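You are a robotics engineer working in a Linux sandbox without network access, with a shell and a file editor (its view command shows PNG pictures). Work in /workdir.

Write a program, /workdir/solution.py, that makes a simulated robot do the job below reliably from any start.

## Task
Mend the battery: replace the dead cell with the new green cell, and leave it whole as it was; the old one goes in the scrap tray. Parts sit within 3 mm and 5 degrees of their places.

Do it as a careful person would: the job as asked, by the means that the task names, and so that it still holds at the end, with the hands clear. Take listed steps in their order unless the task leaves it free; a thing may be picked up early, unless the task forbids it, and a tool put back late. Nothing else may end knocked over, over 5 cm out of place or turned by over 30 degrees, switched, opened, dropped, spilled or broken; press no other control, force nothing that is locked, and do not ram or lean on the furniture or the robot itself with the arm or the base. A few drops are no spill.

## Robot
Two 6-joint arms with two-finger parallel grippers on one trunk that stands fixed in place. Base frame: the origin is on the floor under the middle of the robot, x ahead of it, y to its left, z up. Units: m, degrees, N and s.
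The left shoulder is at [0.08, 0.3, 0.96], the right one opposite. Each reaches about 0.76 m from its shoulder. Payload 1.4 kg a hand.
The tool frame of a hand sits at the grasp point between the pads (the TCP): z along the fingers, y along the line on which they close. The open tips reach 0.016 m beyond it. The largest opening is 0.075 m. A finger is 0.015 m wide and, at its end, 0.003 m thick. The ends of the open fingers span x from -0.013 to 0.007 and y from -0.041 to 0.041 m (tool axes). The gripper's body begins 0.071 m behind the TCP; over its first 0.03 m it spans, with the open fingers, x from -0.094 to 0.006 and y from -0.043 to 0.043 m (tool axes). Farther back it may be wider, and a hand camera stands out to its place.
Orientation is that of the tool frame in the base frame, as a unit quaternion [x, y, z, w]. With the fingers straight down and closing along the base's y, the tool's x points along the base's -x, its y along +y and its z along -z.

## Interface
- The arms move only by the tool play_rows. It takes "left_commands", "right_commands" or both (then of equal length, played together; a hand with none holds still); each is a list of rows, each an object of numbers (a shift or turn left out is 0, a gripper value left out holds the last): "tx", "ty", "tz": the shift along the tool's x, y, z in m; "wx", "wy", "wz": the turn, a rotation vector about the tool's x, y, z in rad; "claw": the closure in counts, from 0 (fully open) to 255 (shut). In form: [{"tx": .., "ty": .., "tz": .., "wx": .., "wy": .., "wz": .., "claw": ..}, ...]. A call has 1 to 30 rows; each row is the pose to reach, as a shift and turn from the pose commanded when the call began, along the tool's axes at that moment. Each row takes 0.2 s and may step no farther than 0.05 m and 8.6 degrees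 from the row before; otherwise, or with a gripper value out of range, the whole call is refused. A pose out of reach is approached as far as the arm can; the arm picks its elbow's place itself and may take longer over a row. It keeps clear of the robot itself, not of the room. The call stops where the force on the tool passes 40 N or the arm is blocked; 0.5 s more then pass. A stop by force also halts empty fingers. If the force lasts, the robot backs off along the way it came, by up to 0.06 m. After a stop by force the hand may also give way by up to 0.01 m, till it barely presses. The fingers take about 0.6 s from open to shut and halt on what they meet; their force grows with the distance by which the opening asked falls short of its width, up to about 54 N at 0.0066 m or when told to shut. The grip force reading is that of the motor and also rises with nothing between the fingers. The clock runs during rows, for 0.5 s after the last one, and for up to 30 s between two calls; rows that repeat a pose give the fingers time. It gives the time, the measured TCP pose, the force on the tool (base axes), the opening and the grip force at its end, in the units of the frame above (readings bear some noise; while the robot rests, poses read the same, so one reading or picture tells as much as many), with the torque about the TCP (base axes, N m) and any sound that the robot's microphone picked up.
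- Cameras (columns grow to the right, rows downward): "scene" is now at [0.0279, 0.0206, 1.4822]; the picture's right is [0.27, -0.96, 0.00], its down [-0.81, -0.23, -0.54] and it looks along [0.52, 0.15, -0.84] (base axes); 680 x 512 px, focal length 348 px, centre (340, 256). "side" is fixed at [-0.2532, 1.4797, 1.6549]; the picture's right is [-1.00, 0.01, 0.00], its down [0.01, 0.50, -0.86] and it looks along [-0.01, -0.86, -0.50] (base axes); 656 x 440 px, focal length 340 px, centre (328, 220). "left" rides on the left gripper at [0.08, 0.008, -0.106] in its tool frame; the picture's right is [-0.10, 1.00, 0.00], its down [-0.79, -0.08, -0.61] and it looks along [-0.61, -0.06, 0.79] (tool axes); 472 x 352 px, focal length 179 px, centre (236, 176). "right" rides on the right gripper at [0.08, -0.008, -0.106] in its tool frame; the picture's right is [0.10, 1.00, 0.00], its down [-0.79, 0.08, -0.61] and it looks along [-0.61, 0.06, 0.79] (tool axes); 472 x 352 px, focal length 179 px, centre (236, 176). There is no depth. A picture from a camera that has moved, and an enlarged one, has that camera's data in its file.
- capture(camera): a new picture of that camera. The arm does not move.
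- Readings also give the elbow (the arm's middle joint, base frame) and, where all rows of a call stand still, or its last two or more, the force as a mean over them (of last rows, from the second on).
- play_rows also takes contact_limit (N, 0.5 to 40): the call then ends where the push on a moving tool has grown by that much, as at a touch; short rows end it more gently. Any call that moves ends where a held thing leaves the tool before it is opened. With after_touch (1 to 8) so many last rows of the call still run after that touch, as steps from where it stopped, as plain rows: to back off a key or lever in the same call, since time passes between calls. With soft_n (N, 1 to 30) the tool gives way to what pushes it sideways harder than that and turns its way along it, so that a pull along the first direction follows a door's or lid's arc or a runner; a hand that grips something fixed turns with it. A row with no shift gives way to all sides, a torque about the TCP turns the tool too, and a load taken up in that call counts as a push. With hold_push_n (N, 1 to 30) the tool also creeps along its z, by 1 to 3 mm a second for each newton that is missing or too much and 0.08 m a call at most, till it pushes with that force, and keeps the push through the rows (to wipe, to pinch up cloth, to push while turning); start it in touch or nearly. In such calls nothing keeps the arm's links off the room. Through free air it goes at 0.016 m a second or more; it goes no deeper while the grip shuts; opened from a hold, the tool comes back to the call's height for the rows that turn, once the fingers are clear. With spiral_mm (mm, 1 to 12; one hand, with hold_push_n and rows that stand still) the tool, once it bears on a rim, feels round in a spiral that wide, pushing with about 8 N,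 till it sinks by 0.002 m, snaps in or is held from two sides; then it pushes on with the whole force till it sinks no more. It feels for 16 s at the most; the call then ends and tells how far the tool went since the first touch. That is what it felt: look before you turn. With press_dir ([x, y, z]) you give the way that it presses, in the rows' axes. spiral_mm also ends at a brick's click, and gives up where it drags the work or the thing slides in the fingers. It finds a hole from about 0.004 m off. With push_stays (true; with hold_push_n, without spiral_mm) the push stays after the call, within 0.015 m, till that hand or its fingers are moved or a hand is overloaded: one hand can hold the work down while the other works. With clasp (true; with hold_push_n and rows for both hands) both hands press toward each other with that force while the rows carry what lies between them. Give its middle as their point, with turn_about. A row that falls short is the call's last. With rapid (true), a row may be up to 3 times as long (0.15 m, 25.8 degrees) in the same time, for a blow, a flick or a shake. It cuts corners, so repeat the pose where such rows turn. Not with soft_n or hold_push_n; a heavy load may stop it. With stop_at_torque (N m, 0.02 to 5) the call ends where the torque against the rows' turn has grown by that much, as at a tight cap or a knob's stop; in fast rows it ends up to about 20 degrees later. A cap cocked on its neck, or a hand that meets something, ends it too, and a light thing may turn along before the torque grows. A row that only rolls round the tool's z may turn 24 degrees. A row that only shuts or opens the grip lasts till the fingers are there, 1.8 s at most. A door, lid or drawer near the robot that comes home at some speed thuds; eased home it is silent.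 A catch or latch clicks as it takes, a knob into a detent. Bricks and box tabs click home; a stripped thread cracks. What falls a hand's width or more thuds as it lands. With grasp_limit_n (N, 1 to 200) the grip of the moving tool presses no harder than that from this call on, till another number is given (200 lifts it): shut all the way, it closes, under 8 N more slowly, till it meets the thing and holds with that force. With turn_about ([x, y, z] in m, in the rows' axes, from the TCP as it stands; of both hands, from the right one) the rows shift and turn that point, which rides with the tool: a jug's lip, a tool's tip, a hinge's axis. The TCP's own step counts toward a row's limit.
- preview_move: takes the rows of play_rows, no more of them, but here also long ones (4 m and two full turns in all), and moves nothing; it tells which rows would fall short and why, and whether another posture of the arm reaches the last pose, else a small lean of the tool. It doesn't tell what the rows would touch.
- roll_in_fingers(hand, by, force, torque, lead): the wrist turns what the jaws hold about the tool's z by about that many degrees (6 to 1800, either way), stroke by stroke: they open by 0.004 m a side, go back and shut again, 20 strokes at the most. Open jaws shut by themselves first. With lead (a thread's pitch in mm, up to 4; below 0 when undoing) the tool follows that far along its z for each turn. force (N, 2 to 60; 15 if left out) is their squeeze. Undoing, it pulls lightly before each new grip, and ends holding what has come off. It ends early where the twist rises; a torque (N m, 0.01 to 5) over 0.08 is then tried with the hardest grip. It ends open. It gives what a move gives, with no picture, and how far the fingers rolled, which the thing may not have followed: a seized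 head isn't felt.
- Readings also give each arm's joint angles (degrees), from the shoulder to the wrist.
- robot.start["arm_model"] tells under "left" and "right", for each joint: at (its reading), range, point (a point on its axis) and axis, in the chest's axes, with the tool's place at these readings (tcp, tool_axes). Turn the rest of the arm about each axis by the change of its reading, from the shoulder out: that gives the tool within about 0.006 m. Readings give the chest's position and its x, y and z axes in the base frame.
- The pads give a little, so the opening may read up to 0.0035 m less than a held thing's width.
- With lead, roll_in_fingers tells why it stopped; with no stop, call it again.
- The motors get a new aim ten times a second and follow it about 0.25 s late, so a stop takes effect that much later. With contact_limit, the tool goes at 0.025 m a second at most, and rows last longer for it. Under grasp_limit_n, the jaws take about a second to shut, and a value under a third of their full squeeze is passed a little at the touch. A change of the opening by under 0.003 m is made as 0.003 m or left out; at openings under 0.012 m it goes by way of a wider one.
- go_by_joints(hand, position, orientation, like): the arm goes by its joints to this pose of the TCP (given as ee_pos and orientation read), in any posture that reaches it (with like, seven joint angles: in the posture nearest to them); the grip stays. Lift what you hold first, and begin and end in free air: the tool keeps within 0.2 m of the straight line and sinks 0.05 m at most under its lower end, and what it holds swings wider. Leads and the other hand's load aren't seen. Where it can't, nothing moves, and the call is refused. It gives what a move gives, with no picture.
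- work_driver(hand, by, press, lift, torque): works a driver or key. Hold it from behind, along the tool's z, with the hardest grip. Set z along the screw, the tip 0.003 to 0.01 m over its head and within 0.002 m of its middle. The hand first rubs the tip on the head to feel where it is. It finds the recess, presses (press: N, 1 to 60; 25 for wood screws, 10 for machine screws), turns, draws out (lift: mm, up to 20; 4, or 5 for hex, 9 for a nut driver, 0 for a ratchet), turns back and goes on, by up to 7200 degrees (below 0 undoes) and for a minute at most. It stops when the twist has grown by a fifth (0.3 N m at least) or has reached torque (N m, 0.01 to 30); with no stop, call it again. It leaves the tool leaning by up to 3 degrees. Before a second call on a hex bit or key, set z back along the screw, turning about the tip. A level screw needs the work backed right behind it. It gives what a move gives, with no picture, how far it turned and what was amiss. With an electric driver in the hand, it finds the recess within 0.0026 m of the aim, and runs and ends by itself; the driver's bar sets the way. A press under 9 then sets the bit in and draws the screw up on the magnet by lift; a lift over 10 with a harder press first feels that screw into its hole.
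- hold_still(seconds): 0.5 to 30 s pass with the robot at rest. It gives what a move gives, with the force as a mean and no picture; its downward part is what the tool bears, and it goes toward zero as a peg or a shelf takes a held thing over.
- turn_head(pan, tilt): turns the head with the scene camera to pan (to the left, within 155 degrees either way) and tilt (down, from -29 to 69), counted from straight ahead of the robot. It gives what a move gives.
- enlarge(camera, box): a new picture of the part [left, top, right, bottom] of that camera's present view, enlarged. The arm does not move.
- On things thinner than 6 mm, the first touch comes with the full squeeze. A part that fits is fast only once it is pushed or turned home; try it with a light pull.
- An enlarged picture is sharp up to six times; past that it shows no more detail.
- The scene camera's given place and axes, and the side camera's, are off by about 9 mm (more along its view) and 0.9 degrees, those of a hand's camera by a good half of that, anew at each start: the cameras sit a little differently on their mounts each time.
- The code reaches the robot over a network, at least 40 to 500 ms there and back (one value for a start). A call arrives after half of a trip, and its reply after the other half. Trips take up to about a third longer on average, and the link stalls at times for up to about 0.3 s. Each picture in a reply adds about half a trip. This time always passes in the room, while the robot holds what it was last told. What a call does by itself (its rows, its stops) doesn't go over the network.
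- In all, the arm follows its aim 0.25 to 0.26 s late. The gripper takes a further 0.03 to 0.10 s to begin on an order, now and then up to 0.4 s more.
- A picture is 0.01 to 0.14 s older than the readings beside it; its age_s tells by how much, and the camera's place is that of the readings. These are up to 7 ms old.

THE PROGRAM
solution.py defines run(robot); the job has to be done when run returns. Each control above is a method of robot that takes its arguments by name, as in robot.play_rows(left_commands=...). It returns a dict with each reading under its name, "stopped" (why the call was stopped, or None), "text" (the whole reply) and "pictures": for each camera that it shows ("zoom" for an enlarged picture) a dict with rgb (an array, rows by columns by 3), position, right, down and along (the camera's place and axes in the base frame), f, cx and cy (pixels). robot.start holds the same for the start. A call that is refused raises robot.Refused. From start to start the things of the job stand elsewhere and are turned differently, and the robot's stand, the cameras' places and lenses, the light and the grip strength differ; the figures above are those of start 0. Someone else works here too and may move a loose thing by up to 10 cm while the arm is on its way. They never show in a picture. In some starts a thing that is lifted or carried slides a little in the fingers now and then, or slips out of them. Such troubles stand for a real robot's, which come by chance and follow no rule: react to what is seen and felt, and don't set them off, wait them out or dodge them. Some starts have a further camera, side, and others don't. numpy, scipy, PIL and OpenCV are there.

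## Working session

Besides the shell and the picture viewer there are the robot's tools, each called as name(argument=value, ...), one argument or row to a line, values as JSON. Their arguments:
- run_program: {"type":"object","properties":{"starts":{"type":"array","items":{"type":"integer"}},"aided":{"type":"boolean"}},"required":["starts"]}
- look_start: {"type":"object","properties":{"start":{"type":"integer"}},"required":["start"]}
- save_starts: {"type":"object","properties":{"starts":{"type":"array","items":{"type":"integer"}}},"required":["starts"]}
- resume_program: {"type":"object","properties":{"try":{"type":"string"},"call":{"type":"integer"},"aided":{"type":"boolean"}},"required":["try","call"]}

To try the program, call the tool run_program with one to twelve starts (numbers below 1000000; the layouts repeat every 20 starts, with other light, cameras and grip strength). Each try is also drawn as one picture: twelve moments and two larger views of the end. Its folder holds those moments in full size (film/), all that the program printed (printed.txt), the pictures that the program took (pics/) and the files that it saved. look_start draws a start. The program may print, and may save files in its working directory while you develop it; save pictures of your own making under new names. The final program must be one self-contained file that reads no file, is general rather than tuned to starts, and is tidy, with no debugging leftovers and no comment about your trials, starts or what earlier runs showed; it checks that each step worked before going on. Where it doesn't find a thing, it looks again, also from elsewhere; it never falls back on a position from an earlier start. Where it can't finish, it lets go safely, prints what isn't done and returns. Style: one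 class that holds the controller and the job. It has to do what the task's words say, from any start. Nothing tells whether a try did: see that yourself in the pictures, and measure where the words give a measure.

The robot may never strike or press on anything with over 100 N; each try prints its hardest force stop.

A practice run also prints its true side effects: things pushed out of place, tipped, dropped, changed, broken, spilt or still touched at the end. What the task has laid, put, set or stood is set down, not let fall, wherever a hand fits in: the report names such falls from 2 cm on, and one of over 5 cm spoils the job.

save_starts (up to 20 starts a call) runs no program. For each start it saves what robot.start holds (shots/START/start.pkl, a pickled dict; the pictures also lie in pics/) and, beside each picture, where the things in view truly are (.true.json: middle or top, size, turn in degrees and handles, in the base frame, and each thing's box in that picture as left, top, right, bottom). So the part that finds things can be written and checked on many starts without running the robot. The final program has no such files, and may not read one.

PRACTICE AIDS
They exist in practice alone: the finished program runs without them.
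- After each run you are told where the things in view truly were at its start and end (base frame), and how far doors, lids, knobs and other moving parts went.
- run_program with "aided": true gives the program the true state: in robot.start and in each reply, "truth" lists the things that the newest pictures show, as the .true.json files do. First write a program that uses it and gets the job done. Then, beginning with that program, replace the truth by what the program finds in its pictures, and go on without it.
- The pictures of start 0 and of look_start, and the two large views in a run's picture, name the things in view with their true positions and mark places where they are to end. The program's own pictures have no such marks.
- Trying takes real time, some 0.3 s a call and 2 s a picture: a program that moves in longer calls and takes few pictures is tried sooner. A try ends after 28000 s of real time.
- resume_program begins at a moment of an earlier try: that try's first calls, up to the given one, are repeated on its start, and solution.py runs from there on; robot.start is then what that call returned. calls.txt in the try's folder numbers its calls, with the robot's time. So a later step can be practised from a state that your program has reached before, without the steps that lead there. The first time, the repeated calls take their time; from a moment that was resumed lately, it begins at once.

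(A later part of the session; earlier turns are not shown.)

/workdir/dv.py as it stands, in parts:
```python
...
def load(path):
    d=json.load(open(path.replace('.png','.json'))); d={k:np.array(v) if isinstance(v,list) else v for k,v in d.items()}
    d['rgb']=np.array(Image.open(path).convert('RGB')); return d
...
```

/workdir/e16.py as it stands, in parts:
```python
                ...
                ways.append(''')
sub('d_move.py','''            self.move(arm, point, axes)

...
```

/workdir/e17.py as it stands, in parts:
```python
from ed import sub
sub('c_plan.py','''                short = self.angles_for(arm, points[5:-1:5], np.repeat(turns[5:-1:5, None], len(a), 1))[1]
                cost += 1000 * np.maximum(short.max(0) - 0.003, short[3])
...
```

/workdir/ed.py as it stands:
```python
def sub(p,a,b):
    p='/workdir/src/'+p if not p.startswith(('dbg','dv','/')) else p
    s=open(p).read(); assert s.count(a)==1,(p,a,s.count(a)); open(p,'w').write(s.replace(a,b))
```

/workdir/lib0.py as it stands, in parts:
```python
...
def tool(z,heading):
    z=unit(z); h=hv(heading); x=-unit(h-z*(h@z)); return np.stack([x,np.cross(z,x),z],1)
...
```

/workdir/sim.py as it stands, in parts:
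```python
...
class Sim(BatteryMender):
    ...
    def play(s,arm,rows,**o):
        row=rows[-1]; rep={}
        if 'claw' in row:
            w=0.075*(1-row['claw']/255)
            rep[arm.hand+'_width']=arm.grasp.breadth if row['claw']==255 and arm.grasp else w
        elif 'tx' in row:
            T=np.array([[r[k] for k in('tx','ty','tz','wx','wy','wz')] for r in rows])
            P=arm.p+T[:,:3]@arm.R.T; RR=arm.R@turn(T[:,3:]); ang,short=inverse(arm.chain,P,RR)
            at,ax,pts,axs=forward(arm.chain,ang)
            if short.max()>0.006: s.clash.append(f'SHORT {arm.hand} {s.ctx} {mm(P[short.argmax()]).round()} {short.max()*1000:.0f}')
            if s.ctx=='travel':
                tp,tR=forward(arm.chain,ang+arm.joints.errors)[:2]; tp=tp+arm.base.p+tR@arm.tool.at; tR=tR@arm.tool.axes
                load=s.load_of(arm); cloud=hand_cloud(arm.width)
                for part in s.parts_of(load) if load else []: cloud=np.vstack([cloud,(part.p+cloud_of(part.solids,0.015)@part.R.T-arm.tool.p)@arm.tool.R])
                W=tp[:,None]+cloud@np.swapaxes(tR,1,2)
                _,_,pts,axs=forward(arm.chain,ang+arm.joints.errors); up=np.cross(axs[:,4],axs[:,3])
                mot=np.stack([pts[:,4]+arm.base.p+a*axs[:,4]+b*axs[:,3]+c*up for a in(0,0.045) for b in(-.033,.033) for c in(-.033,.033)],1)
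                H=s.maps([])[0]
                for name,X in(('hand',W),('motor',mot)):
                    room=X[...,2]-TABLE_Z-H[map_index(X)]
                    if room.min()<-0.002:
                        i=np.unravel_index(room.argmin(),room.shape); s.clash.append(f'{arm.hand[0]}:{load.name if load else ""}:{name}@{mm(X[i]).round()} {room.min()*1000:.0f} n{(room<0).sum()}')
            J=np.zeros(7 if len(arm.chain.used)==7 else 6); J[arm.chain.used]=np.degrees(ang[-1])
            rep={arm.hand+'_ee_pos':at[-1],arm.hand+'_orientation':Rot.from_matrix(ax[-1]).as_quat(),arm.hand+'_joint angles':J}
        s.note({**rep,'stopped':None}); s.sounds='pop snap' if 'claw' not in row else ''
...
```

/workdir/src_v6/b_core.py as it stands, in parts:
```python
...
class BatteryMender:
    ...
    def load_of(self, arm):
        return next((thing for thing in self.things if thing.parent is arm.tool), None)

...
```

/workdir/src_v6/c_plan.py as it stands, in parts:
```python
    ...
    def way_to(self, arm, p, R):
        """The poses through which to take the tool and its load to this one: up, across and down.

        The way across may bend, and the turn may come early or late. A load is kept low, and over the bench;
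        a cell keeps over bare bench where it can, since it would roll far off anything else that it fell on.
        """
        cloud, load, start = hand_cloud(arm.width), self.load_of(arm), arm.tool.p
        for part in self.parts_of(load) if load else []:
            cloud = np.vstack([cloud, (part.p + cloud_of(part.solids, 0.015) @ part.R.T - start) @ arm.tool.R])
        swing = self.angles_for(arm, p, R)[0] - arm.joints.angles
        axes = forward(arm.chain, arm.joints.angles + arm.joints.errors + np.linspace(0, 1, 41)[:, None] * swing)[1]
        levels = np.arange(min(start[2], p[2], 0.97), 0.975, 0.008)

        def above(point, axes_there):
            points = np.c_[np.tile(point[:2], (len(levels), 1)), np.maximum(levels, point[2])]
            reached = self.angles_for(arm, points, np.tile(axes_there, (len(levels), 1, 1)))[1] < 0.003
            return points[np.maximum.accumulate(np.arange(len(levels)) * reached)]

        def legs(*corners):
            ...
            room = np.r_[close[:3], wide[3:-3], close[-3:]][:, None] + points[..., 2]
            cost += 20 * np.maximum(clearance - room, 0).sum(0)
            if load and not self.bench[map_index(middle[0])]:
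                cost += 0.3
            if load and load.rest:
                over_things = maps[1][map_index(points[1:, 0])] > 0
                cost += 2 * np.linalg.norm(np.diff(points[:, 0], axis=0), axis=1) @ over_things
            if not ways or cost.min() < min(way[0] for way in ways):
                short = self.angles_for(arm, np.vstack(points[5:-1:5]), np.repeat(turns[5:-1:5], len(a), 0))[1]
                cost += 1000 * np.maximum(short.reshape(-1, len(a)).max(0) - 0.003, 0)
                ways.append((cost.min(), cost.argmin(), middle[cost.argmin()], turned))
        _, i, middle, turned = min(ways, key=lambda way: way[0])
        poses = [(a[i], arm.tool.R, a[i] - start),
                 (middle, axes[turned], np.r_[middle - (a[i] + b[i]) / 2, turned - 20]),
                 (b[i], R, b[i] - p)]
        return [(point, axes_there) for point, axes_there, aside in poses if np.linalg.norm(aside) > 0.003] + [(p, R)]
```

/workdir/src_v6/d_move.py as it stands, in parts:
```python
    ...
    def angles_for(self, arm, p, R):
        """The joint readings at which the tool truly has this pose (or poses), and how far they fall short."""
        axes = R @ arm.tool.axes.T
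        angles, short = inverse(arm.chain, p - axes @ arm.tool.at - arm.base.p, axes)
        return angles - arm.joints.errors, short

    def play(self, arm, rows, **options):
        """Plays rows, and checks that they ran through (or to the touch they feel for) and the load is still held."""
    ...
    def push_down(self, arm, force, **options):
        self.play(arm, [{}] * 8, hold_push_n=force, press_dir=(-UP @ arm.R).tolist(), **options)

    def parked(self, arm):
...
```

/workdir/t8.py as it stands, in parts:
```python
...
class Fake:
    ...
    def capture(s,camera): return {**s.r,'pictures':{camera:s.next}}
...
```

resume_program(
  try="035_start130",
  call=283,
)

```text
start 130: the program ran to its end; ended at 421 s after 63 calls; force stops 1, the hardest at 40 N; side effects: pack cover is still touched; picture: runs/044_start130/film.png
truly, at the start (base frame, m): battery shell middle [0.507, 0.261, 0.755], turned -35.0 degrees; green cell middle [0.438, 0.086, 0.749], turned 63.0 degrees; black battery cover middle [0.494, 0.27, 0.766], turned -35.0 degrees; scrap tray top [0.622, 0.024, 0.744], turned -2.0 degrees; red controller card middle [0.294, 0.431, 0.786], turned -45.0 degrees; cradle middle [0.334, 0.228, 0.747], turned -45.0 degrees; blue bumper middle [0.212, 0.334, 0.747], turned -45.0 degrees; red bumper middle [0.18, 0.366, 0.747], turned -45.0 degrees; white dust filter middle [0.253, 0.472, 0.79], turned -45.0 degrees; yellow bumper middle [0.147, 0.399, 0.747], turned -45.0 degrees; fan rack middle [0.253, 0.472, 0.75], turned -45.0 degrees; case fan middle [0.215, 0.511, 0.781], turned -45.0 degrees; green bumper middle [0.115, 0.431, 0.747], turned -45.0 degrees; scrap tray middle [0.622, 0.024, 0.752], turned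 -2.0 degrees
truly, at the end (base frame, m): battery shell middle [0.43, 0.307, 0.756], turned -82.0 degrees; black battery cover middle [0.428, 0.322, 0.766], turned -82.0 degrees; dead cell middle [0.618, 0.022, 0.753], turned -18.0 degrees; scrap tray top [0.622, 0.024, 0.744], turned -2.0 degrees; cradle middle [0.334, 0.228, 0.747], turned -45.0 degrees; red controller card middle [0.294, 0.431, 0.786], turned -45.0 degrees; blue bumper middle [0.212, 0.334, 0.747], turned -45.0 degrees; white dust filter middle [0.253, 0.472, 0.79], turned -45.0 degrees; fan rack middle [0.253, 0.472, 0.75], turned -45.0 degrees; red bumper middle [0.18, 0.366, 0.747], turned -45.0 degrees; case fan middle [0.215, 0.511, 0.781], turned -45.0 degrees; yellow bumper middle [0.147, 0.399, 0.747], turned -45.0 degrees; green bumper middle [0.115, 0.431, 0.747], turned -45.0 degrees; leaflet middle [0.781, 0.325, 0.873], turned -51.0 degrees; scrap tray middle [0.622, 0.024, 0.752], turned -2.0 degrees
start 338.0 [0.4264, 0.3217, 0.7697] F [2.7, 0.1, 2.8] 0.0493 None 
push 30 340.2 [0.4227, 0.3211, 0.7654] F [-2.3, 1.4, 29.0] 0.0493 None 
  open 341.3 [0.4231, 0.3214, 0.7568] F [-2.5, -0.4, 7.4] 0.0749 None 
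push 30 347.9 [0.4242, 0.3213, 0.7655] F [-2.8, 0.4, 28.5] 0.0493 None 
  open 349.1 [0.4238, 0.321, 0.7578] F [-3.0, -0.1, 8.1] 0.0749 None 
push 30 355.5 [0.4246, 0.3211, 0.7647] F [-3.2, 0.3, 28.8] 0.0493 None 
  open 356.6 [0.424, 0.321, 0.757] F [-1.9, 0.3, 8.9] 0.0749 None 
push 25 363.1 [0.4257, 0.3222, 0.7675] F [-1.0, 1.2, 25.2] 0.0493 None 
  open 364.2 [0.4261, 0.3223, 0.7576] F [0.9, 0.5, 0.3] 0.0749 None 
push 25 371.0 [0.4257, 0.3222, 0.7668] F [-1.3, 0.7, 25.2] 0.0493 None 
  open 372.2 [0.4265, 0.3224, 0.7577] F [0.6, -0.6, 0.9] 0.0749 None 
push 25 378.9 [0.4259, 0.3222, 0.7679] F [-2.0, -0.2, 24.6] 0.0493 None 
  open 380.1 [0.4266, 0.3223, 0.7601] F [-0.1, 0.1, 1.0] 0.0749 None 
push 25 386.8 [0.4262, 0.3213, 0.7677] F [-2.9, 0.0, 24.9] 0.0493 None 
  open 388.0 [0.4269, 0.3218, 0.7594] F [-0.9, -0.3, 1.0] 0.0749 None 
push 30 394.8 [0.4241, 0.3219, 0.7658] F [-2.7, 0.3, 28.4] 0.0493 None 
  ease 396.1 [0.4265, 0.3221, 0.7696] F [1.4, -0.1, 6.3] 0.0493 None 
  open 397.3 [0.4262, 0.3222, 0.7691] F [-0.2, 0.4, 1.0] 0.0749 None 
push 30 404.2 [0.4237, 0.3212, 0.7647] F [-3.6, 0.0, 27.7] 0.0493 None 
  ease 405.6 [0.4263, 0.3218, 0.7688] F [-0.2, 0.1, 6.9] 0.0493 None 
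  open 406.7 [0.4261, 0.322, 0.7683] F [-0.2, 0.2, -0.3] 0.0749 None 
push 30 413.4 [0.4247, 0.3214, 0.7644] F [-4.0, 0.2, 28.3] 0.0493 None 
  ease 414.8 [0.4268, 0.3218, 0.7684] F [0.5, -0.8, 6.5] 0.0493 None 
  open 416.0 [0.4265, 0.3219, 0.7679] F [0.3, 0.3, 1.8] 0.0749 None
```

```bash
cd /workdir; cat > solution.py <<'E'
def run(robot):
    r=robot.start
    print({k:v for k,v in r.items() if k in('t','stopped','heard') or k.endswith(('ee_pos','_force','_width'))})
E
sed -n '62,72p' runs/036_start123/log.txt | cut -c1-200; sed -n '50,58p' runs/035_start123/calls.txt
```

```text
[58 78.6]        play right 3 [] p [495.6 -73.2 779.2] F [1.5, -0.2, -0.7] w 0.0
[59 79.7]        play right 1 [] p [498.3 -71.9 777.7] F [-2.5, -1.4, 0.7] w 0.0
[60 82.2]        play right 8 ['hold_push_n', 'press_dir', 'push_stays'] p [496.2 -71.5 769.5] F [-1.1, -7.9, 22.7] w 0.0
[61 82.2]    !! None pop
[61 84.7]        play left 8 [] p [457.9  10.6 780.7] F [2.1, -1.4, -1.2] w 0.0492
[62 86.6]        play right 5 [] p [495.9 -67.  789.4] F [-0.8, -0.1, -1.1] w 0.0
[63 90.4]        play right 14 [] p [ 239.7 -177.9  961.1] F [1.7, 0.4, 0.4] w 0.0
[64 92.1]        play left 4 [] p [459.    6.8 811.9] F [-0.7, 0.6, -1.3] w 0.0492
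[67 92.1]   fit24 r4 battery:0.35(89/191,9/61) cover:0.84(203/237,39/48) new cell:0.95(35/35,11/11) scrap tray:0.74(47/67,17/20)
[67 92.1]   fit25 r12 battery:0.85(169/199,61/69) cover:0.93(218/233,43/45) new cell:0.95(35/35,11/11) scrap tray:0.74(47/67,18/21)
[67 92.1]      in hand cover [-0.5 -0.  -1.3] [0.56 0.45 0.24]
50 81.1 s play_rows
51 82.7 s play_rows
52 83.7 s play_rows
53 86.2 s play_rows
54 88.7 s play_rows
55 90.6 s play_rows
56 91.7 s play_rows
57 95.2 s play_rows
58 96.9 s play_rows
```

resume_program(
  try="035_start123",
  call=54,
)

```text
start 123: the program ran to its end; ended at 89 s after 0 calls; force stops 0; side effects: pack shell is still touched; pack cover is still touched; picture: runs/045_start123/film.png
truly, at the start (base frame, m): battery shell middle [0.441, 0.044, 0.755], turned -59.0 degrees; green cell middle [0.527, 0.114, 0.749], turned 15.0 degrees; black battery cover middle [0.434, 0.057, 0.766], turned -59.0 degrees; scrap tray top [0.593, -0.107, 0.744], turned -45.0 degrees; cradle middle [0.299, 0.193, 0.747], turned -45.0 degrees; red controller card middle [0.259, 0.396, 0.786], turned -45.0 degrees; blue bumper middle [0.177, 0.298, 0.747], turned -45.0 degrees; white dust filter middle [0.218, 0.437, 0.79], turned -45.0 degrees; fan rack middle [0.218, 0.437, 0.75], turned -45.0 degrees; yellow bumper middle [0.112, 0.363, 0.747], turned -45.0 degrees; case fan middle [0.18, 0.475, 0.781], turned -45.0 degrees; scrap tray middle [0.593, -0.107, 0.752], turned -45.0 degrees; green bumper middle [0.079, 0.396, 0.747], turned -45.0 degrees; leaflet middle [0.728, 0.304, 0.873], turned -60.0 degrees
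truly, at the end (base frame, m): battery shell middle [0.439, 0.052, 0.755], turned -58.0 degrees; green cell middle [0.527, 0.114, 0.749], turned 15.0 degrees; black battery cover middle [0.432, 0.061, 0.776], turned -59.0 degrees; scrap tray top [0.593, -0.107, 0.744], turned -45.0 degrees; scrap tray middle [0.593, -0.107, 0.752], turned -45.0 degrees; cradle middle [0.299, 0.193, 0.747], turned -45.0 degrees; leaflet middle [0.728, 0.304, 0.873], turned -60.0 degrees; blue bumper middle [0.177, 0.298, 0.747], turned -45.0 degrees; red controller card middle [0.259, 0.396, 0.786], turned -45.0 degrees
{'stopped': None, 't': 88.7, 'left_ee_pos': [0.4625, 0.0005, 0.7878], 'left_force': [1.9, -1.0, -1.8], 'left_width': 0.0492, 'left_grasp_force': 55.0, 'right_ee_pos': [0.5011, -0.054, 0.7728], 'right_force': [-0.5, -5.7, 21.5], 'right_width': 0.0, 'right_grasp_force': 42.6, 'heard': 'pop'}
```

resume_program(
  try="035_start123",
  call=55,
)

```text
start 123: the program ran to its end; ended at 91 s after 0 calls; force stops 0; side effects: pack cover is still touched; picture: runs/046_start123/film.png
truly, at the start (base frame, m): battery shell middle [0.441, 0.044, 0.755], turned -59.0 degrees; green cell middle [0.527, 0.114, 0.749], turned 15.0 degrees; black battery cover middle [0.434, 0.057, 0.766], turned -59.0 degrees; scrap tray top [0.593, -0.107, 0.744], turned -45.0 degrees; cradle middle [0.299, 0.193, 0.747], turned -45.0 degrees; red controller card middle [0.259, 0.396, 0.786], turned -45.0 degrees; blue bumper middle [0.177, 0.298, 0.747], turned -45.0 degrees; white dust filter middle [0.218, 0.437, 0.79], turned -45.0 degrees; fan rack middle [0.218, 0.437, 0.75], turned -45.0 degrees; yellow bumper middle [0.112, 0.363, 0.747], turned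 -45.0 degrees; case fan middle [0.18, 0.475, 0.781], turned -45.0 degrees; scrap tray middle [0.593, -0.107, 0.752], turned -45.0 degrees; green bumper middle [0.079, 0.396, 0.747], turned -45.0 degrees; leaflet middle [0.728, 0.304, 0.873], turned -60.0 degrees
truly, at the end (base frame, m): battery shell middle [0.439, 0.052, 0.755], turned -58.0 degrees; green cell middle [0.527, 0.114, 0.749], turned 15.0 degrees; black battery cover middle [0.432, 0.061, 0.776], turned -59.0 degrees; scrap tray top [0.593, -0.107, 0.744], turned -45.0 degrees; scrap tray middle [0.593, -0.107, 0.752], turned -45.0 degrees; cradle middle [0.299, 0.193, 0.747], turned -45.0 degrees; leaflet middle [0.728, 0.304, 0.873], turned -60.0 degrees; blue bumper middle [0.177, 0.298, 0.747], turned -45.0 degrees; red controller card middle [0.259, 0.396, 0.786], turned -45.0 degrees
{'stopped': None, 't': 90.6, 'left_ee_pos': [0.4626, 0.0001, 0.7882], 'left_force': [1.5, -0.8, -1.7], 'left_width': 0.0492, 'left_grasp_force': 55.0, 'right_ee_pos': [0.5013, -0.0565, 0.7931], 'right_force': [-0.1, 0.3, -1.2], 'right_width': 0.0, 'right_grasp_force': 42.6}
```

```bash
cd /workdir; sed -n '112,145p' runs/035_start123/calls.txt | awk '{printf "%s:%.1f%s ", $1, $2-p, ($4=="play_rows"?"":"("$4")"); p=$2}'; echo; grep -n "plan dead cell" -A26 runs/036_start123/log.txt | cut -c1-190 | head -48
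```

```text
112:192.4 113:0.4(enlarge) 114:2.8 115:4.7 116:0.4(enlarge) 117:0.6(capture) 118:1.8 119:0.4(enlarge) 120:0.6(capture) 121:2.0 122:1.2 123:1.6 124:2.5 125:0.4(enlarge) 126:0.6(capture) 127:2.8 128:3.4 129:1.7 130:1.2 131:1.3 132:1.9 133:3.1 134:2.5 135:2.3 136:0.4(enlarge) 137:0.6(capture) 138:3.5 139:1.7 140:1.5 141:2.1 142:0.4(enlarge) 143:0.6(capture) 144:7.0 145:1.3 
148:[129 191.3] plan dead cell right lean -28 flip  -> [ 588.9 -110.7  753.2] 165 tilt 0 True 0.7s
149-[129 191.3] clasp dead cell ('dead cell', 'right', 0, 28, 180, 0)
150-[130 195.0]        play right 2 [] p [ 240.2 -180.6  959.3] F [0.6, 0.1, 0.3] w 0.0319
151-[131 199.9]        play right 20 [] p [428.2  55.8 829.4] F [-3.0, -2.7, -0.2] w 0.0319
152-[134 199.9]   fit44 r4 battery:0.81(647/796,271/349)
153-[134 199.9]   fit45 r12 battery:0.79(634/795,256/349)
154-[135 202.8]        play right 2 [] p [422.9  57.5 789.3] F [-0.2, 0.0, 1.0] w 0.0319
155-[138 202.8]   fit46 r4 battery:0.79(546/689,199/263)
156-[138 202.8]   fit47 r12 battery:0.81(564/690,206/270)
157-[139 206.0]        play right 3 [] p [423.2  58.7 767.2] F [1.0, -0.2, 5.3] w 0.0319
158-[140 207.5]        play right 2 [] p [424.2  60.1 767.2] F [-1.0, 0.2, 1.8] w 0.0169
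159-[141 210.0]        play right 8 [] p [421.9  59.9 785.4] F [0.9, 0.7, -0.4] w 0.0169
160-[144 210.0]   fit48 r4 battery:0.88(270/307,101/111) cover:0.95(154/163,29/29) clamp strip:0.92(116/118,8/9) dead cell:0.67(52/74,15/30) new cell:0.62(47/76,17/40) scrap tray:none
161-[144 210.0]   fit49 r12 battery:0.91(286/317,111/114) cover:0.95(155/165,29/29) clamp strip:0.96(118/118,9/9) dead cell:0.69(53/73,15/28) new cell:0.95(72/74,36/38) scrap tray:none
162-[144 210.0]      in hand dead cell [2.8 0.1 0.1] [ 0.   -1.31  0.66]
163-[144 210.0]      off seat dead cell [[-0.5, -3.7, 16.2], [-0.5, -2.8, 17.4]]
164:[144 210.0] plan dead cell right lean -29 flip  -> [ 588.9 -110.7  753.2] 150 tilt 0 True 0.6s
165-[144 210.0] set_down dead cell scrap tray
166-[145 214.8]        play right 2 [] p [424.4  58.8 816.8] F [-0.1, -0.2, -1.9] w 0.0169
167-[146 221.5]        play right 29 [] p [ 578.1 -107.4  816.2] F [5.1, 2.2, -1.0] w 0.0169
168-[147 222.6]        play right 1 [] p [ 582.7 -106.8  807.4] F [-3.4, -1.7, -0.5] w 0.0169
169-[150 222.6]   fit50 r4 battery:0.91(216/235,101/119) cover:0.98(152/152,36/36) clamp strip:0.95(77/77,6/6) dead cell:0.94(87/91,45/45) new cell:0.88(68/77,37/44) scrap tray:0.86(60/72,22
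170-[150 222.6]   fit51 r12 battery:0.89(211/235,96/119) cover:0.98(152/152,36/36) clamp strip:0.95(77/77,6/6) dead cell:0.98(91/91,45/45) new cell:0.91(71/77,38/44) scrap tray:0.87(61/72,22
171-[150 222.6]      in hand dead cell [ 2.4  0.1 -0.1] [-0.   -0.53  0.63]
172-[151 227.3]        play right 10 ['contact_limit'] p [ 583.3 -108.2  772.4] F [0.0, 0.1, 0.4] w 0.0169
173-[152 229.0]        play right 4 ['contact_limit'] p [ 581.9 -109.6  762.4] F [2.4, 2.9, 8.0] w 0.0169
174-[153 230.5]        play right 2 [] p [ 582.6 -109.2  761.4] F [0.3, 0.9, 6.1] w 0.0319
175-[154 232.6]        play right 6 [] p [ 584.7 -109.2  811.4] F [-1.4, -0.8, -1.8] w 0.0319
176-[157 232.6]   fit52 r4 dead cell:0.73(134/184,60/78)
177-[157 232.6]   fit53 r12 dead cell:0.71(135/190,59/84)
178-[157 232.6] == step done True
179-[157 232.6]    state [('battery', [424.4, 66.8, 740.1], -57.5), ('cover', [572.1, 224.8, 739.9], -60.4), ('clamp strip', [412.5, 255.2, 740.0], -60.5), ('dead cell', [590.2, -113.9, 751.
180-[157 232.6] put_in new cell
181-[157 232.6] plan new cell left lean 20   -> [420.5  64.4 757.3] -57 tilt 0 True 0.8s
182-[158 241.5]        play right 16 [] p [ 242.6 -181.8  961.4] F [1.3, 0.8, 0.4] w 0.0319
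183-[158 241.5] clasp new cell ('new cell', 'left', 0, 20, 0, 0)
184-[159 242.8]        play left 2 [] p [218.6 440.3 970.2] F [0.0, 0.1, -0.3] w 0.0317
185-[160 247.7]        play left 19 [] p [520.8 104.8 980. ] F [-2.1, 1.1, 0.1] w 0.0317
186-[161 250.0]        play left 7 [] p [504.4 115.  815.3] F [0.0, -0.8, 2.2] w 0.0317
187-[164 250.0]   fit54 r4 new cell:0.74(47/63,18/27)
188-[164 250.0]   fit55 r12 new cell:0.74(46/62,18/27)
189-[165 252.9]        play left 2 [] p [515.4 110.7 781.9] F [1.4, -1.6, 0.4] w 0.0317
190-[168 252.9]   fit56 r4 new cell:0.87(56/62,16/19)
```

resume_program(
  try="035_start123",
  call=129,
)

```text
start 123: the program ran to its end; ended at 221 s after 0 calls; force stops 0; side effects: pack dead is still touched; picture: runs/047_start123/film.png
truly, at the start (base frame, m): battery shell middle [0.441, 0.044, 0.755], turned -59.0 degrees; green cell middle [0.527, 0.114, 0.749], turned 15.0 degrees; black battery cover middle [0.434, 0.057, 0.766], turned -59.0 degrees; scrap tray top [0.593, -0.107, 0.744], turned -45.0 degrees; cradle middle [0.299, 0.193, 0.747], turned -45.0 degrees; red controller card middle [0.259, 0.396, 0.786], turned -45.0 degrees; blue bumper middle [0.177, 0.298, 0.747], turned -45.0 degrees; white dust filter middle [0.218, 0.437, 0.79], turned -45.0 degrees; fan rack middle [0.218, 0.437, 0.75], turned -45.0 degrees; yellow bumper middle [0.112, 0.363, 0.747], turned -45.0 degrees; case fan middle [0.18, 0.475, 0.781], turned -45.0 degrees; scrap tray middle [0.593, -0.107, 0.752], turned -45.0 degrees; green bumper middle [0.079, 0.396, 0.747], turned -45.0 degrees; leaflet middle [0.728, 0.304, 0.873], turned -60.0 degrees
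truly, at the end (base frame, m): battery shell middle [0.438, 0.056, 0.755], turned -57.0 degrees; green cell middle [0.388, 0.124, 0.757], turned -57.0 degrees; green cell middle [0.527, 0.114, 0.749], turned 15.0 degrees; green cell middle [0.463, 0.007, 0.757], turned -57.0 degrees; white clamp strip middle [0.42, 0.26, 0.746], turned -60.0 degrees; black battery cover middle [0.579, 0.227, 0.758], turned -60.0 degrees; dead cell middle [0.449, 0.036, 0.783], turned -126.0 degrees; red controller card middle [0.259, 0.396, 0.786], turned -45.0 degrees; white dust filter middle [0.218, 0.437, 0.79], turned -45.0 degrees; case fan middle [0.18, 0.475, 0.781], turned -45.0 degrees; scrap tray middle [0.593, -0.107, 0.752], turned -45.0 degrees; cradle middle [0.299, 0.193, 0.747], turned -45.0 degrees; fan rack middle [0.218, 0.437, 0.75], turned -45.0 degrees; yellow bumper middle [0.112, 0.363, 0.747], turned -45.0 degrees; blue bumper middle [0.177, 0.298, 0.747], turned -45.0 degrees; green bumper middle [0.079, 0.396, 0.747], turned -45.0 degrees
{'stopped': None, 't': 220.3, 'left_ee_pos': [0.2207, 0.4452, 0.9714], 'left_force': [0.8, 0.5, -0.1], 'left_width': 0.0317, 'left_grasp_force': 0.0, 'right_ee_pos': [0.4604, 0.0575, 0.81], 'right_force': [-6.1, -5.0, -2.5], 'right_width': 0.0167, 'right_grasp_force': 55.3}
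```

resume_program(
  try="035_start123",
  call=130,
)

```text
start 123: the program ran to its end; ended at 222 s after 0 calls; force stops 1, the hardest at 40 N; side effects: pack dead is still touched; picture: runs/048_start123/film.png
truly, at the start (base frame, m): battery shell middle [0.441, 0.044, 0.755], turned -59.0 degrees; green cell middle [0.527, 0.114, 0.749], turned 15.0 degrees; black battery cover middle [0.434, 0.057, 0.766], turned -59.0 degrees; scrap tray top [0.593, -0.107, 0.744], turned -45.0 degrees; cradle middle [0.299, 0.193, 0.747], turned -45.0 degrees; red controller card middle [0.259, 0.396, 0.786], turned -45.0 degrees; blue bumper middle [0.177, 0.298, 0.747], turned -45.0 degrees; white dust filter middle [0.218, 0.437, 0.79], turned -45.0 degrees; fan rack middle [0.218, 0.437, 0.75], turned -45.0 degrees; yellow bumper middle [0.112, 0.363, 0.747], turned -45.0 degrees; case fan middle [0.18, 0.475, 0.781], turned -45.0 degrees; scrap tray middle [0.593, -0.107, 0.752], turned -45.0 degrees; green bumper middle [0.079, 0.396, 0.747], turned -45.0 degrees; leaflet middle [0.728, 0.304, 0.873], turned -60.0 degrees
truly, at the end (base frame, m): battery shell middle [0.438, 0.056, 0.755], turned -57.0 degrees; green cell middle [0.388, 0.124, 0.757], turned -57.0 degrees; green cell middle [0.527, 0.114, 0.749], turned 15.0 degrees; green cell middle [0.463, 0.007, 0.757], turned -57.0 degrees; white clamp strip middle [0.42, 0.26, 0.746], turned -60.0 degrees; black battery cover middle [0.579, 0.227, 0.758], turned -60.0 degrees; dead cell middle [0.45, 0.033, 0.782], turned -129.0 degrees; red controller card middle [0.259, 0.396, 0.786], turned -45.0 degrees; white dust filter middle [0.218, 0.437, 0.79], turned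 -45.0 degrees; case fan middle [0.18, 0.475, 0.781], turned -45.0 degrees; scrap tray middle [0.593, -0.107, 0.752], turned -45.0 degrees; cradle middle [0.299, 0.193, 0.747], turned -45.0 degrees; fan rack middle [0.218, 0.437, 0.75], turned -45.0 degrees; yellow bumper middle [0.112, 0.363, 0.747], turned -45.0 degrees; blue bumper middle [0.177, 0.298, 0.747], turned -45.0 degrees; green bumper middle [0.079, 0.396, 0.747], turned -45.0 degrees
{'stopped': 'stopped in row 2 (right hand): the force on the tool passed its limit at 40 N (the readings are from after the stop); the commanded pose is now the measured one', 't': 221.5, 'left_ee_pos': [0.2209, 0.4451, 0.9713], 'left_force': [-0.3, -0.3, -0.8], 'left_width': 0.0317, 'left_grasp_force': 0.0, 'right_ee_pos': [0.4509, 0.0465, 0.7929], 'right_force': [2.6, 2.7, -1.6], 'right_width': 0.0167, 'right_grasp_force': 55.3}
```

View /workdir/runs/047_start123/film.png

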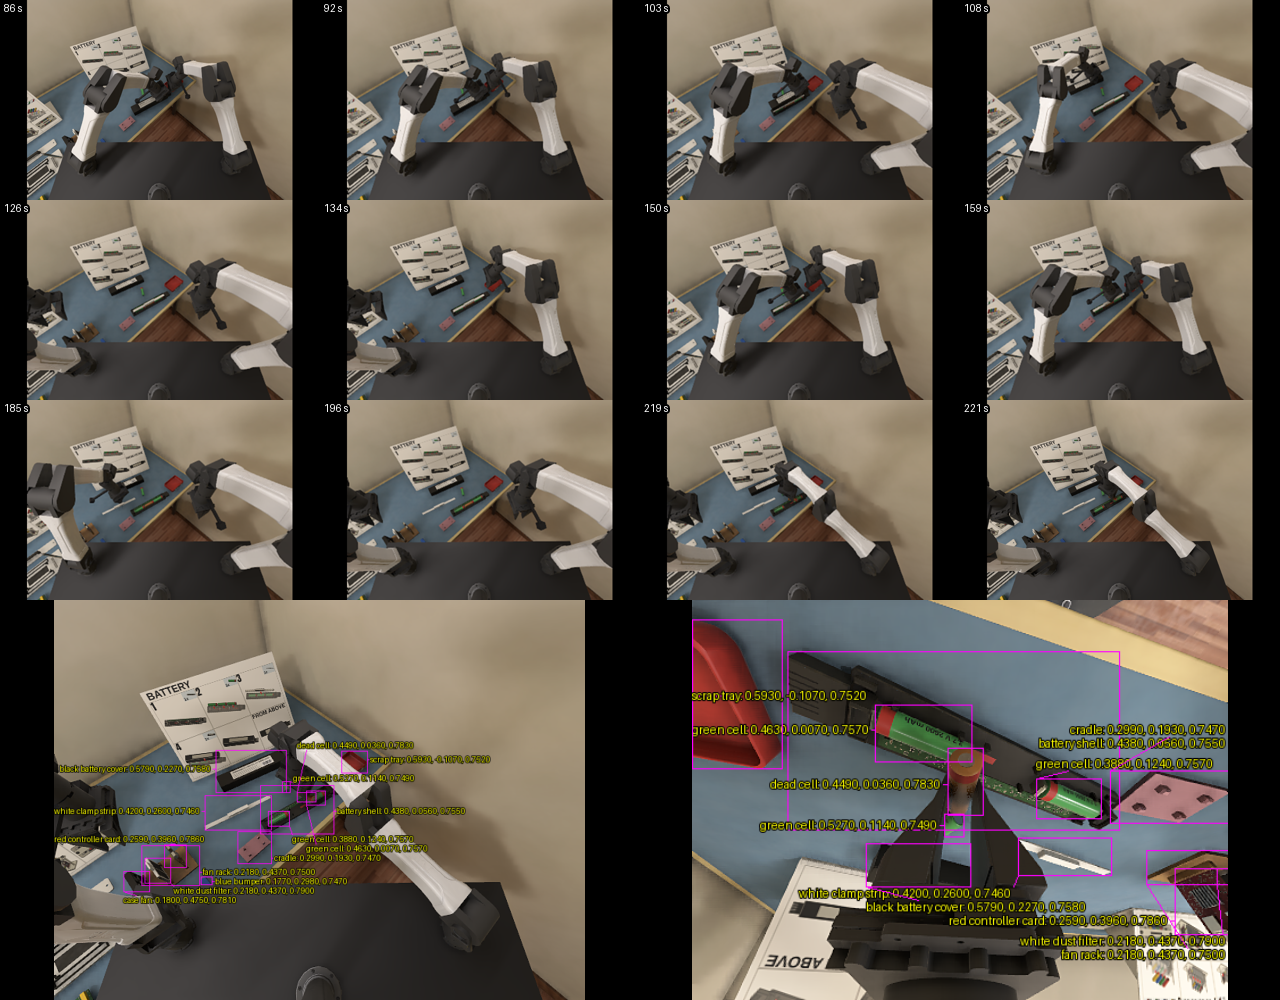

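```bash
cd /workdir; cat > solution.py <<'E'
from PIL import Image
def run(robot):
    r=robot.start
    print(r['text'])
    for c in ('side','right','scene'):
        try: Image.fromarray(robot.capture(camera=c)['pictures'][c]['rgb']).save(f'own_{c}.png')
        except Exception as e: print(e)
E
python3 - <<'E'
import pickle
s=pickle.load(open('shots/3/start.pkl','rb')); m=s['arm_model']['right']; print(m['range'])
E
```

```text
[[-148.0, 173.0], [-88.0, 118.0], [0.0, 0.0], [2.0, 175.0], [-88.0, 88.0], [2.0, 178.0], [-118.0, 118.0]]
```

resume_program(
  try="035_start123",
  call=129,
)

```text
start 123: the program ran to its end; ended at 222 s after 3 calls; force stops 0; side effects: pack dead is still touched; picture: runs/049_start123/film.png
truly, at the start (base frame, m): battery shell middle [0.441, 0.044, 0.755], turned -59.0 degrees; green cell middle [0.527, 0.114, 0.749], turned 15.0 degrees; black battery cover middle [0.434, 0.057, 0.766], turned -59.0 degrees; scrap tray top [0.593, -0.107, 0.744], turned -45.0 degrees; cradle middle [0.299, 0.193, 0.747], turned -45.0 degrees; red controller card middle [0.259, 0.396, 0.786], turned -45.0 degrees; blue bumper middle [0.177, 0.298, 0.747], turned -45.0 degrees; white dust filter middle [0.218, 0.437, 0.79], turned -45.0 degrees; fan rack middle [0.218, 0.437, 0.75], turned -45.0 degrees; yellow bumper middle [0.112, 0.363, 0.747], turned -45.0 degrees; case fan middle [0.18, 0.475, 0.781], turned -45.0 degrees; scrap tray middle [0.593, -0.107, 0.752], turned -45.0 degrees; green bumper middle [0.079, 0.396, 0.747], turned -45.0 degrees; leaflet middle [0.728, 0.304, 0.873], turned -60.0 degrees
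truly, at the end (base frame, m): battery shell middle [0.438, 0.056, 0.755], turned -57.0 degrees; green cell middle [0.388, 0.124, 0.757], turned -57.0 degrees; green cell middle [0.527, 0.114, 0.749], turned 15.0 degrees; green cell middle [0.463, 0.007, 0.757], turned -57.0 degrees; white clamp strip middle [0.42, 0.26, 0.746], turned -60.0 degrees; black battery cover middle [0.579, 0.227, 0.758], turned -60.0 degrees; dead cell middle [0.448, 0.034, 0.783], turned -126.0 degrees; red controller card middle [0.259, 0.396, 0.786], turned -45.0 degrees; white dust filter middle [0.218, 0.437, 0.79], turned -45.0 degrees; case fan middle [0.18, 0.475, 0.781], turned -45.0 degrees; scrap tray middle [0.593, -0.107, 0.752], turned -45.0 degrees; cradle middle [0.299, 0.193, 0.747], turned -45.0 degrees; fan rack middle [0.218, 0.437, 0.75], turned -45.0 degrees; yellow bumper middle [0.112, 0.363, 0.747], turned -45.0 degrees; blue bumper middle [0.177, 0.298, 0.747], turned -45.0 degrees; green bumper middle [0.079, 0.396, 0.747], turned -45.0 degrees
t: 220.3
left_ee_pos: [0.2207, 0.4452, 0.9714]
left_orientation: [-0.147, 0.989, 0.015, 0.021]
left_force: [0.8, 0.5, -0.1]
left_moment: [0.02, -0.01, -0.04]
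left_width: 0.0317
left_grasp_force: 0.0
left_joint angles: [-37.7, -5.9, 0.0, 111.8, 71.2, 90.4, -20.8]
left_elbow: [0.0539, 0.2961, 1.223]
right_ee_pos: [0.4604, 0.0575, 0.81]
right_orientation: [-0.452, 0.885, 0.057, 0.098]
right_force: [-6.1, -5.0, -2.5]
right_moment: [0.0, 0.01, 0.03]
right_width: 0.0167
right_grasp_force: 55.3
right_joint angles: [41.7, 75.8, 0.0, 21.3, 70.4, 86.6, -12.1]
right_elbow: [0.2659, -0.116, 1.0249]
right hand out of reach, approached as far as the arm can: row 3 (row 3: the arm can't take that pose from this posture; short by 0.004 m and 3.0 degrees)
right joints allow a turn about the tool's z of: [40.0, -10.0]
chest position: [-0.0001, -0.0, 0.96]
chest axes: [[1.0, 0.0, 0.0], [0.0, 1.0, 0.0], [0.0, 0.0, 1.0]]
head pan, tilt: [-0.9, 59.5]
```

```bash
cd /workdir; cat > solution.py <<'E'
def run(robot):
    r=robot.start
    for i in range(4):
        print({k:v for k,v in r.items() if k in('t','stopped','heard') or k.startswith('right') and k.endswith(('ee_pos','_force','angles','orientation'))}, [l for l in r['text'].split('\n') if 'reach' in l])
        r=robot.hold_still(seconds=0.5)
E
```

```text
(no output)
```

resume_program(
  try="035_start123",
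  call=129,
)

```text
start 123: the program ran to its end; ended at 226 s after 4 calls; force stops 0; side effects: pack dead is still touched; picture: runs/050_start123/film.png
truly, at the start (base frame, m): battery shell middle [0.441, 0.044, 0.755], turned -59.0 degrees; green cell middle [0.527, 0.114, 0.749], turned 15.0 degrees; black battery cover middle [0.434, 0.057, 0.766], turned -59.0 degrees; scrap tray top [0.593, -0.107, 0.744], turned -45.0 degrees; cradle middle [0.299, 0.193, 0.747], turned -45.0 degrees; red controller card middle [0.259, 0.396, 0.786], turned -45.0 degrees; blue bumper middle [0.177, 0.298, 0.747], turned -45.0 degrees; white dust filter middle [0.218, 0.437, 0.79], turned -45.0 degrees; fan rack middle [0.218, 0.437, 0.75], turned -45.0 degrees; yellow bumper middle [0.112, 0.363, 0.747], turned -45.0 degrees; case fan middle [0.18, 0.475, 0.781], turned -45.0 degrees; scrap tray middle [0.593, -0.107, 0.752], turned -45.0 degrees; green bumper middle [0.079, 0.396, 0.747], turned -45.0 degrees; leaflet middle [0.728, 0.304, 0.873], turned -60.0 degrees
truly, at the end (base frame, m): battery shell middle [0.438, 0.056, 0.755], turned -57.0 degrees; green cell middle [0.388, 0.124, 0.757], turned -57.0 degrees; green cell middle [0.527, 0.114, 0.749], turned 15.0 degrees; green cell middle [0.463, 0.007, 0.757], turned -57.0 degrees; white clamp strip middle [0.42, 0.26, 0.746], turned -60.0 degrees; black battery cover middle [0.579, 0.227, 0.758], turned -60.0 degrees; dead cell middle [0.448, 0.034, 0.782], turned -126.0 degrees; red controller card middle [0.259, 0.396, 0.786], turned -45.0 degrees; white dust filter middle [0.218, 0.437, 0.79], turned -45.0 degrees; case fan middle [0.18, 0.475, 0.781], turned -45.0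 degrees; scrap tray middle [0.593, -0.107, 0.752], turned -45.0 degrees; cradle middle [0.299, 0.193, 0.747], turned -45.0 degrees; fan rack middle [0.218, 0.437, 0.75], turned -45.0 degrees; yellow bumper middle [0.112, 0.363, 0.747], turned -45.0 degrees; blue bumper middle [0.177, 0.298, 0.747], turned -45.0 degrees; green bumper middle [0.079, 0.396, 0.747], turned -45.0 degrees
{'stopped': None, 't': 220.3, 'right_ee_pos': [0.4604, 0.0575, 0.81], 'right_orientation': [-0.452, 0.885, 0.057, 0.098], 'right_force': [-6.1, -5.0, -2.5], 'right_grasp_force': 55.3, 'right_joint angles': [41.7, 75.8, 0.0, 21.3, 70.4, 86.6, -12.1]} ["right hand out of reach, approached as far as the arm can: row 3 (row 3: the arm can't take that pose from this posture; short by 0.004 m and 3.0 degrees)"]
{'stopped': None, 't': 221.8, 'right_ee_pos': [0.4545, 0.0519, 0.8016], 'right_orientation': [-0.453, 0.887, 0.052, 0.08], 'right_force': [-23.5, -21.2, -5.8], 'right_grasp_force': 55.2, 'right_joint angles': [41.7, 75.8, 0.0, 23.1, 70.6, 86.6, -12.1]} []
{'stopped': None, 't': 223.1, 'right_ee_pos': [0.4545, 0.0519, 0.8016], 'right_orientation': [-0.453, 0.887, 0.052, 0.08], 'right_force': [-23.6, -20.7, -5.6], 'right_grasp_force': 54.5, 'right_joint angles': [41.7, 75.8, 0.0, 23.1, 70.6, 86.6, -12.1]} []
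{'stopped': None, 't': 224.5, 'right_ee_pos': [0.4545, 0.0519, 0.8015], 'right_orientation': [-0.453, 0.887, 0.052, 0.08], 'right_force': [-23.6, -21.5, -5.0], 'right_grasp_force': 54.3, 'right_joint angles': [41.7, 75.9, 0.0, 23.1, 70.6, 86.6, -12.1]} []
```

resume_program(
  try="035_start123",
  call=128,
)

```text
start 123: the program ran to its end; ended at 224 s after 4 calls; force stops 0; side effects: pack dead is still touched; picture: runs/051_start123/film.png
truly, at the start (base frame, m): battery shell middle [0.441, 0.044, 0.755], turned -59.0 degrees; green cell middle [0.527, 0.114, 0.749], turned 15.0 degrees; black battery cover middle [0.434, 0.057, 0.766], turned -59.0 degrees; scrap tray top [0.593, -0.107, 0.744], turned -45.0 degrees; cradle middle [0.299, 0.193, 0.747], turned -45.0 degrees; red controller card middle [0.259, 0.396, 0.786], turned -45.0 degrees; blue bumper middle [0.177, 0.298, 0.747], turned -45.0 degrees; white dust filter middle [0.218, 0.437, 0.79], turned -45.0 degrees; fan rack middle [0.218, 0.437, 0.75], turned -45.0 degrees; yellow bumper middle [0.112, 0.363, 0.747], turned -45.0 degrees; case fan middle [0.18, 0.475, 0.781], turned -45.0 degrees; scrap tray middle [0.593, -0.107, 0.752], turned -45.0 degrees; green bumper middle [0.079, 0.396, 0.747], turned -45.0 degrees; leaflet middle [0.728, 0.304, 0.873], turned -60.0 degrees
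truly, at the end (base frame, m): battery shell middle [0.438, 0.056, 0.755], turned -57.0 degrees; green cell middle [0.388, 0.124, 0.757], turned -57.0 degrees; green cell middle [0.527, 0.114, 0.749], turned 15.0 degrees; green cell middle [0.463, 0.007, 0.757], turned -57.0 degrees; white clamp strip middle [0.42, 0.26, 0.746], turned -60.0 degrees; black battery cover middle [0.579, 0.227, 0.758], turned -60.0 degrees; dead cell middle [0.442, 0.038, 0.783], turned -112.0 degrees; red controller card middle [0.259, 0.396, 0.786], turned -45.0 degrees; white dust filter middle [0.218, 0.437, 0.79], turned -45.0 degrees; case fan middle [0.18, 0.475, 0.781], turned -45.0 degrees; scrap tray middle [0.593, -0.107, 0.752], turned -45.0 degrees; cradle middle [0.299, 0.193, 0.747], turned -45.0 degrees; fan rack middle [0.218, 0.437, 0.75], turned -45.0 degrees; red bumper middle [0.144, 0.331, 0.747], turned -45.0 degrees; yellow bumper middle [0.112, 0.363, 0.747], turned -45.0 degrees; blue bumper middle [0.177, 0.298, 0.747], turned -45.0 degrees
{'stopped': None, 't': 218.6, 'right_ee_pos': [0.4555, 0.0627, 0.8124], 'right_orientation': [-0.552, 0.825, 0.085, 0.09], 'right_force': [-3.2, -2.7, -0.8], 'right_grasp_force': 55.3, 'right_joint angles': [42.0, 77.1, 0.0, 18.2, 73.1, 81.9, -24.7]} ["right hand out of reach, approached as far as the arm can: row 12 (row 12: the arm can't take that pose from this posture; short by 0.006 m and 5.0 degrees)"]
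{'stopped': None, 't': 220.0, 'right_ee_pos': [0.4492, 0.057, 0.8027], 'right_orientation': [-0.551, 0.827, 0.082, 0.07], 'right_force': [-16.7, -15.6, -4.4], 'right_grasp_force': 55.2, 'right_joint angles': [42.0, 77.1, 0.0, 20.3, 73.2, 81.9, -24.8]} []
{'stopped': None, 't': 221.4, 'right_ee_pos': [0.4492, 0.057, 0.8026], 'right_orientation': [-0.551, 0.827, 0.082, 0.07], 'right_force': [-17.2, -15.4, -2.2], 'right_grasp_force': 55.1, 'right_joint angles': [42.0, 77.1, 0.0, 20.3, 73.2, 81.9, -24.7]} []
{'stopped': None, 't': 222.8, 'right_ee_pos': [0.4492, 0.057, 0.8026], 'right_orientation': [-0.551, 0.827, 0.082, 0.07], 'right_force': [-17.1, -14.7, -3.6], 'right_grasp_force': 54.9, 'right_joint angles': [42.0, 77.1, 0.0, 20.3, 73.2, 81.9, -24.7]} []
```

```bash
cd /workdir; cat > /tmp/ch.py <<'EOF'
import sys; sys.path.insert(0,'/workdir')
from ed import sub
sub('d_move.py','''        self.play(arm, [{}] * 8, hold_push_n=force, press_dir=(-UP @ arm.R).tolist(), **options)
''','''        """Presses straight down. A push that is not to stay is eased again, or the soft arm would spring on."""
        down = (-UP @ arm.R).tolist()
        self.play(arm, [{}] * 8, hold_push_n=force, press_dir=down, **options)
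        if force > 10 and "push_stays" not in options:
            self.play(arm, [{}] * 4, hold_push_n=5, press_dir=down)
''')
sub('c_plan.py','''        The way across may bend, and the turn may come early or late. A load is kept low, and over the bench;
        a cell keeps over bare bench where it can, since it would roll far off anything else that it fell on.
''','''        The way across may bend, and the turn may come early or late; the arm should not stretch. A load is kept low
        and over the bench, a cell over bare bench, since it would roll far off anything else that it fell on.
''')
sub('c_plan.py','''        swing = self.angles_for(arm, p, R)[0] - arm.joints.angles
''','''        goal = self.angles_for(arm, p, R)[0]
        swing, elbow = goal - arm.joints.angles, min(np.radians(40), goal[2], arm.joints.angles[2])
''')
sub('c_plan.py','''                short = self.angles_for(arm, np.vstack(points[5:-1:5]), np.repeat(turns[5:-1:5], len(a), 0))[1]
                cost += 1000 * np.maximum(short.reshape(-1, len(a)).max(0) - 0.003, 0)
''','''                angles, short = self.angles_for(arm, np.vstack(points[5:-1:5]), np.repeat(turns[5:-1:5], len(a), 0))
                strain = 1000 * np.maximum(short - 0.003, 0) + 3 * np.maximum(elbow - angles[:, 2], 0)
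                cost += strain.reshape(-1, len(a)).max(0)
''')
EOF
python3 /tmp/ch.py; awk 'length>120{print FILENAME":"FNR": "$0}' src/*.py
python3 - <<'E'
s=open('/workdir/sim.py').read()
if 'ELB' not in s:
    s=s.replace("            if s.ctx=='travel':\n","            if s.ctx=='travel' and np.degrees(ang[:,2].min())<33: s.clash.append(f'ELB{np.degrees(ang[:,2].min()):.0f}')\n            if s.ctx=='travel':\n",1)
    open('/workdir/sim.py','w').write(s)
E
mv src src_new; cp -r src_v6 src; bash simall.sh - '[0]'; cp sim.txt sim_old.txt; rm -r src; mv src_new src; bash simall.sh - '[0]'; for f in sim_old.txt sim.txt; do echo $f; sed -E 's/(way [0-9]+s).*(CLASH.*)/\1 \2/; s/(way [0-9]+s) [a-z].*/\1/' $f | cut -c1-200; done
```

```text
sim_old.txt
0 0 OK 18s way 1s
1 0 OK 23s way 1s
2 0 OK 17s way 1s
3 0 OK 20s way 1s CLASH ['ELB28'] 
4 0 OK 18s way 2s CLASH ['ELB28', 'l::hand@[218. 456. 954.] -11 n4'] 
5 0 OK 10s way 1s
6 0 OK 20s way 1s
7 0 OK 18s way 1s
8 0 OK 13s way 1s
9 0 OK 15s way 1s CLASH ['l::hand@[209. 453. 954.] -11 n4'] 
10 0 OK 16s way 2s CLASH ['ELB28'] 
11 0 OK 12s way 1s
12 0 OK 14s way 1s
13 0 OK 15s way 1s
14 0 OK 20s way 1s
15 0 OK 17s way 1s
16 0 OK 23s way 2s
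17 0 OK 9s way 1s CLASH ['ELB28'] 
18 0 OK 17s way 1s
19 0 OK 12s way 1s
sim.txt
0 0 OK 18s way 1s
1 0 OK 22s way 1s
2 0 OK 19s way 1s
3 0 OK 20s way 1s CLASH ['ELB28'] 
4 0 OK 17s way 2s CLASH ['ELB28', 'l::hand@[218. 456. 954.] -11 n4'] 
5 0 OK 10s way 1s
6 0 OK 21s way 1s
7 0 OK 19s way 1s
8 0 OK 14s way 1s
9 0 OK 15s way 1s CLASH ['l::hand@[209. 453. 954.] -11 n4'] 
10 0 OK 17s way 2s
11 0 OK 12s way 1s
12 0 OK 14s way 1s
13 0 OK 16s way 1s
14 0 OK 20s way 1s
15 0 OK 16s way 1s
16 0 OK 23s way 2s
17 0 OK 10s way 1s
18 0 OK 18s way 1s
19 0 OK 13s way 1s
```

```bash
cd /workdir; python3 - <<'E'
s=open('/workdir/sim.py').read()
s=s.replace("s.clash.append(f'ELB{np.degrees(ang[:,2].min()):.0f}')","s.clash.append(f'ELB {arm.hand} {s.load_of(arm).name if s.load_of(arm) else None} {mm(arm.tool.p).round()}>{mm(P[-1]).round()} {np.degrees(ang[:,2]).round()[::2]}')")
open('/workdir/sim.py','w').write(s)
E
python3 sim.py - '[0]' 3 4 | cut -c1-700
```

```text
3 0 OK 18s way 1s cover:l~>0.43,0.27,-60 clamp:l~>0.57,0.19,-60 dead:r>0.59,-0.12,165 CLASH ['ELB right dead cell [431.  44. 806.]>[509.  24. 806.] [54. 50. 45. 40. 36. 31. 28. 28. 28. 30. 34. 38.]'] 
4 0 OK 16s way 2s new:l>0.56,0.16,0 battery:l>0.45,0.29,-86 cover:l~>0.56,0.34,-75 clamp:l~>0.48,0.51,0 dead:l>0.51,0.03,-72 battery:l>0.50,0.29,-26 CLASH ['ELB left None [573. 282. 816.]>[569. 278. 926.] [53. 45. 28.]', 'l::hand@[218. 456. 954.] -11 n4'] 
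```

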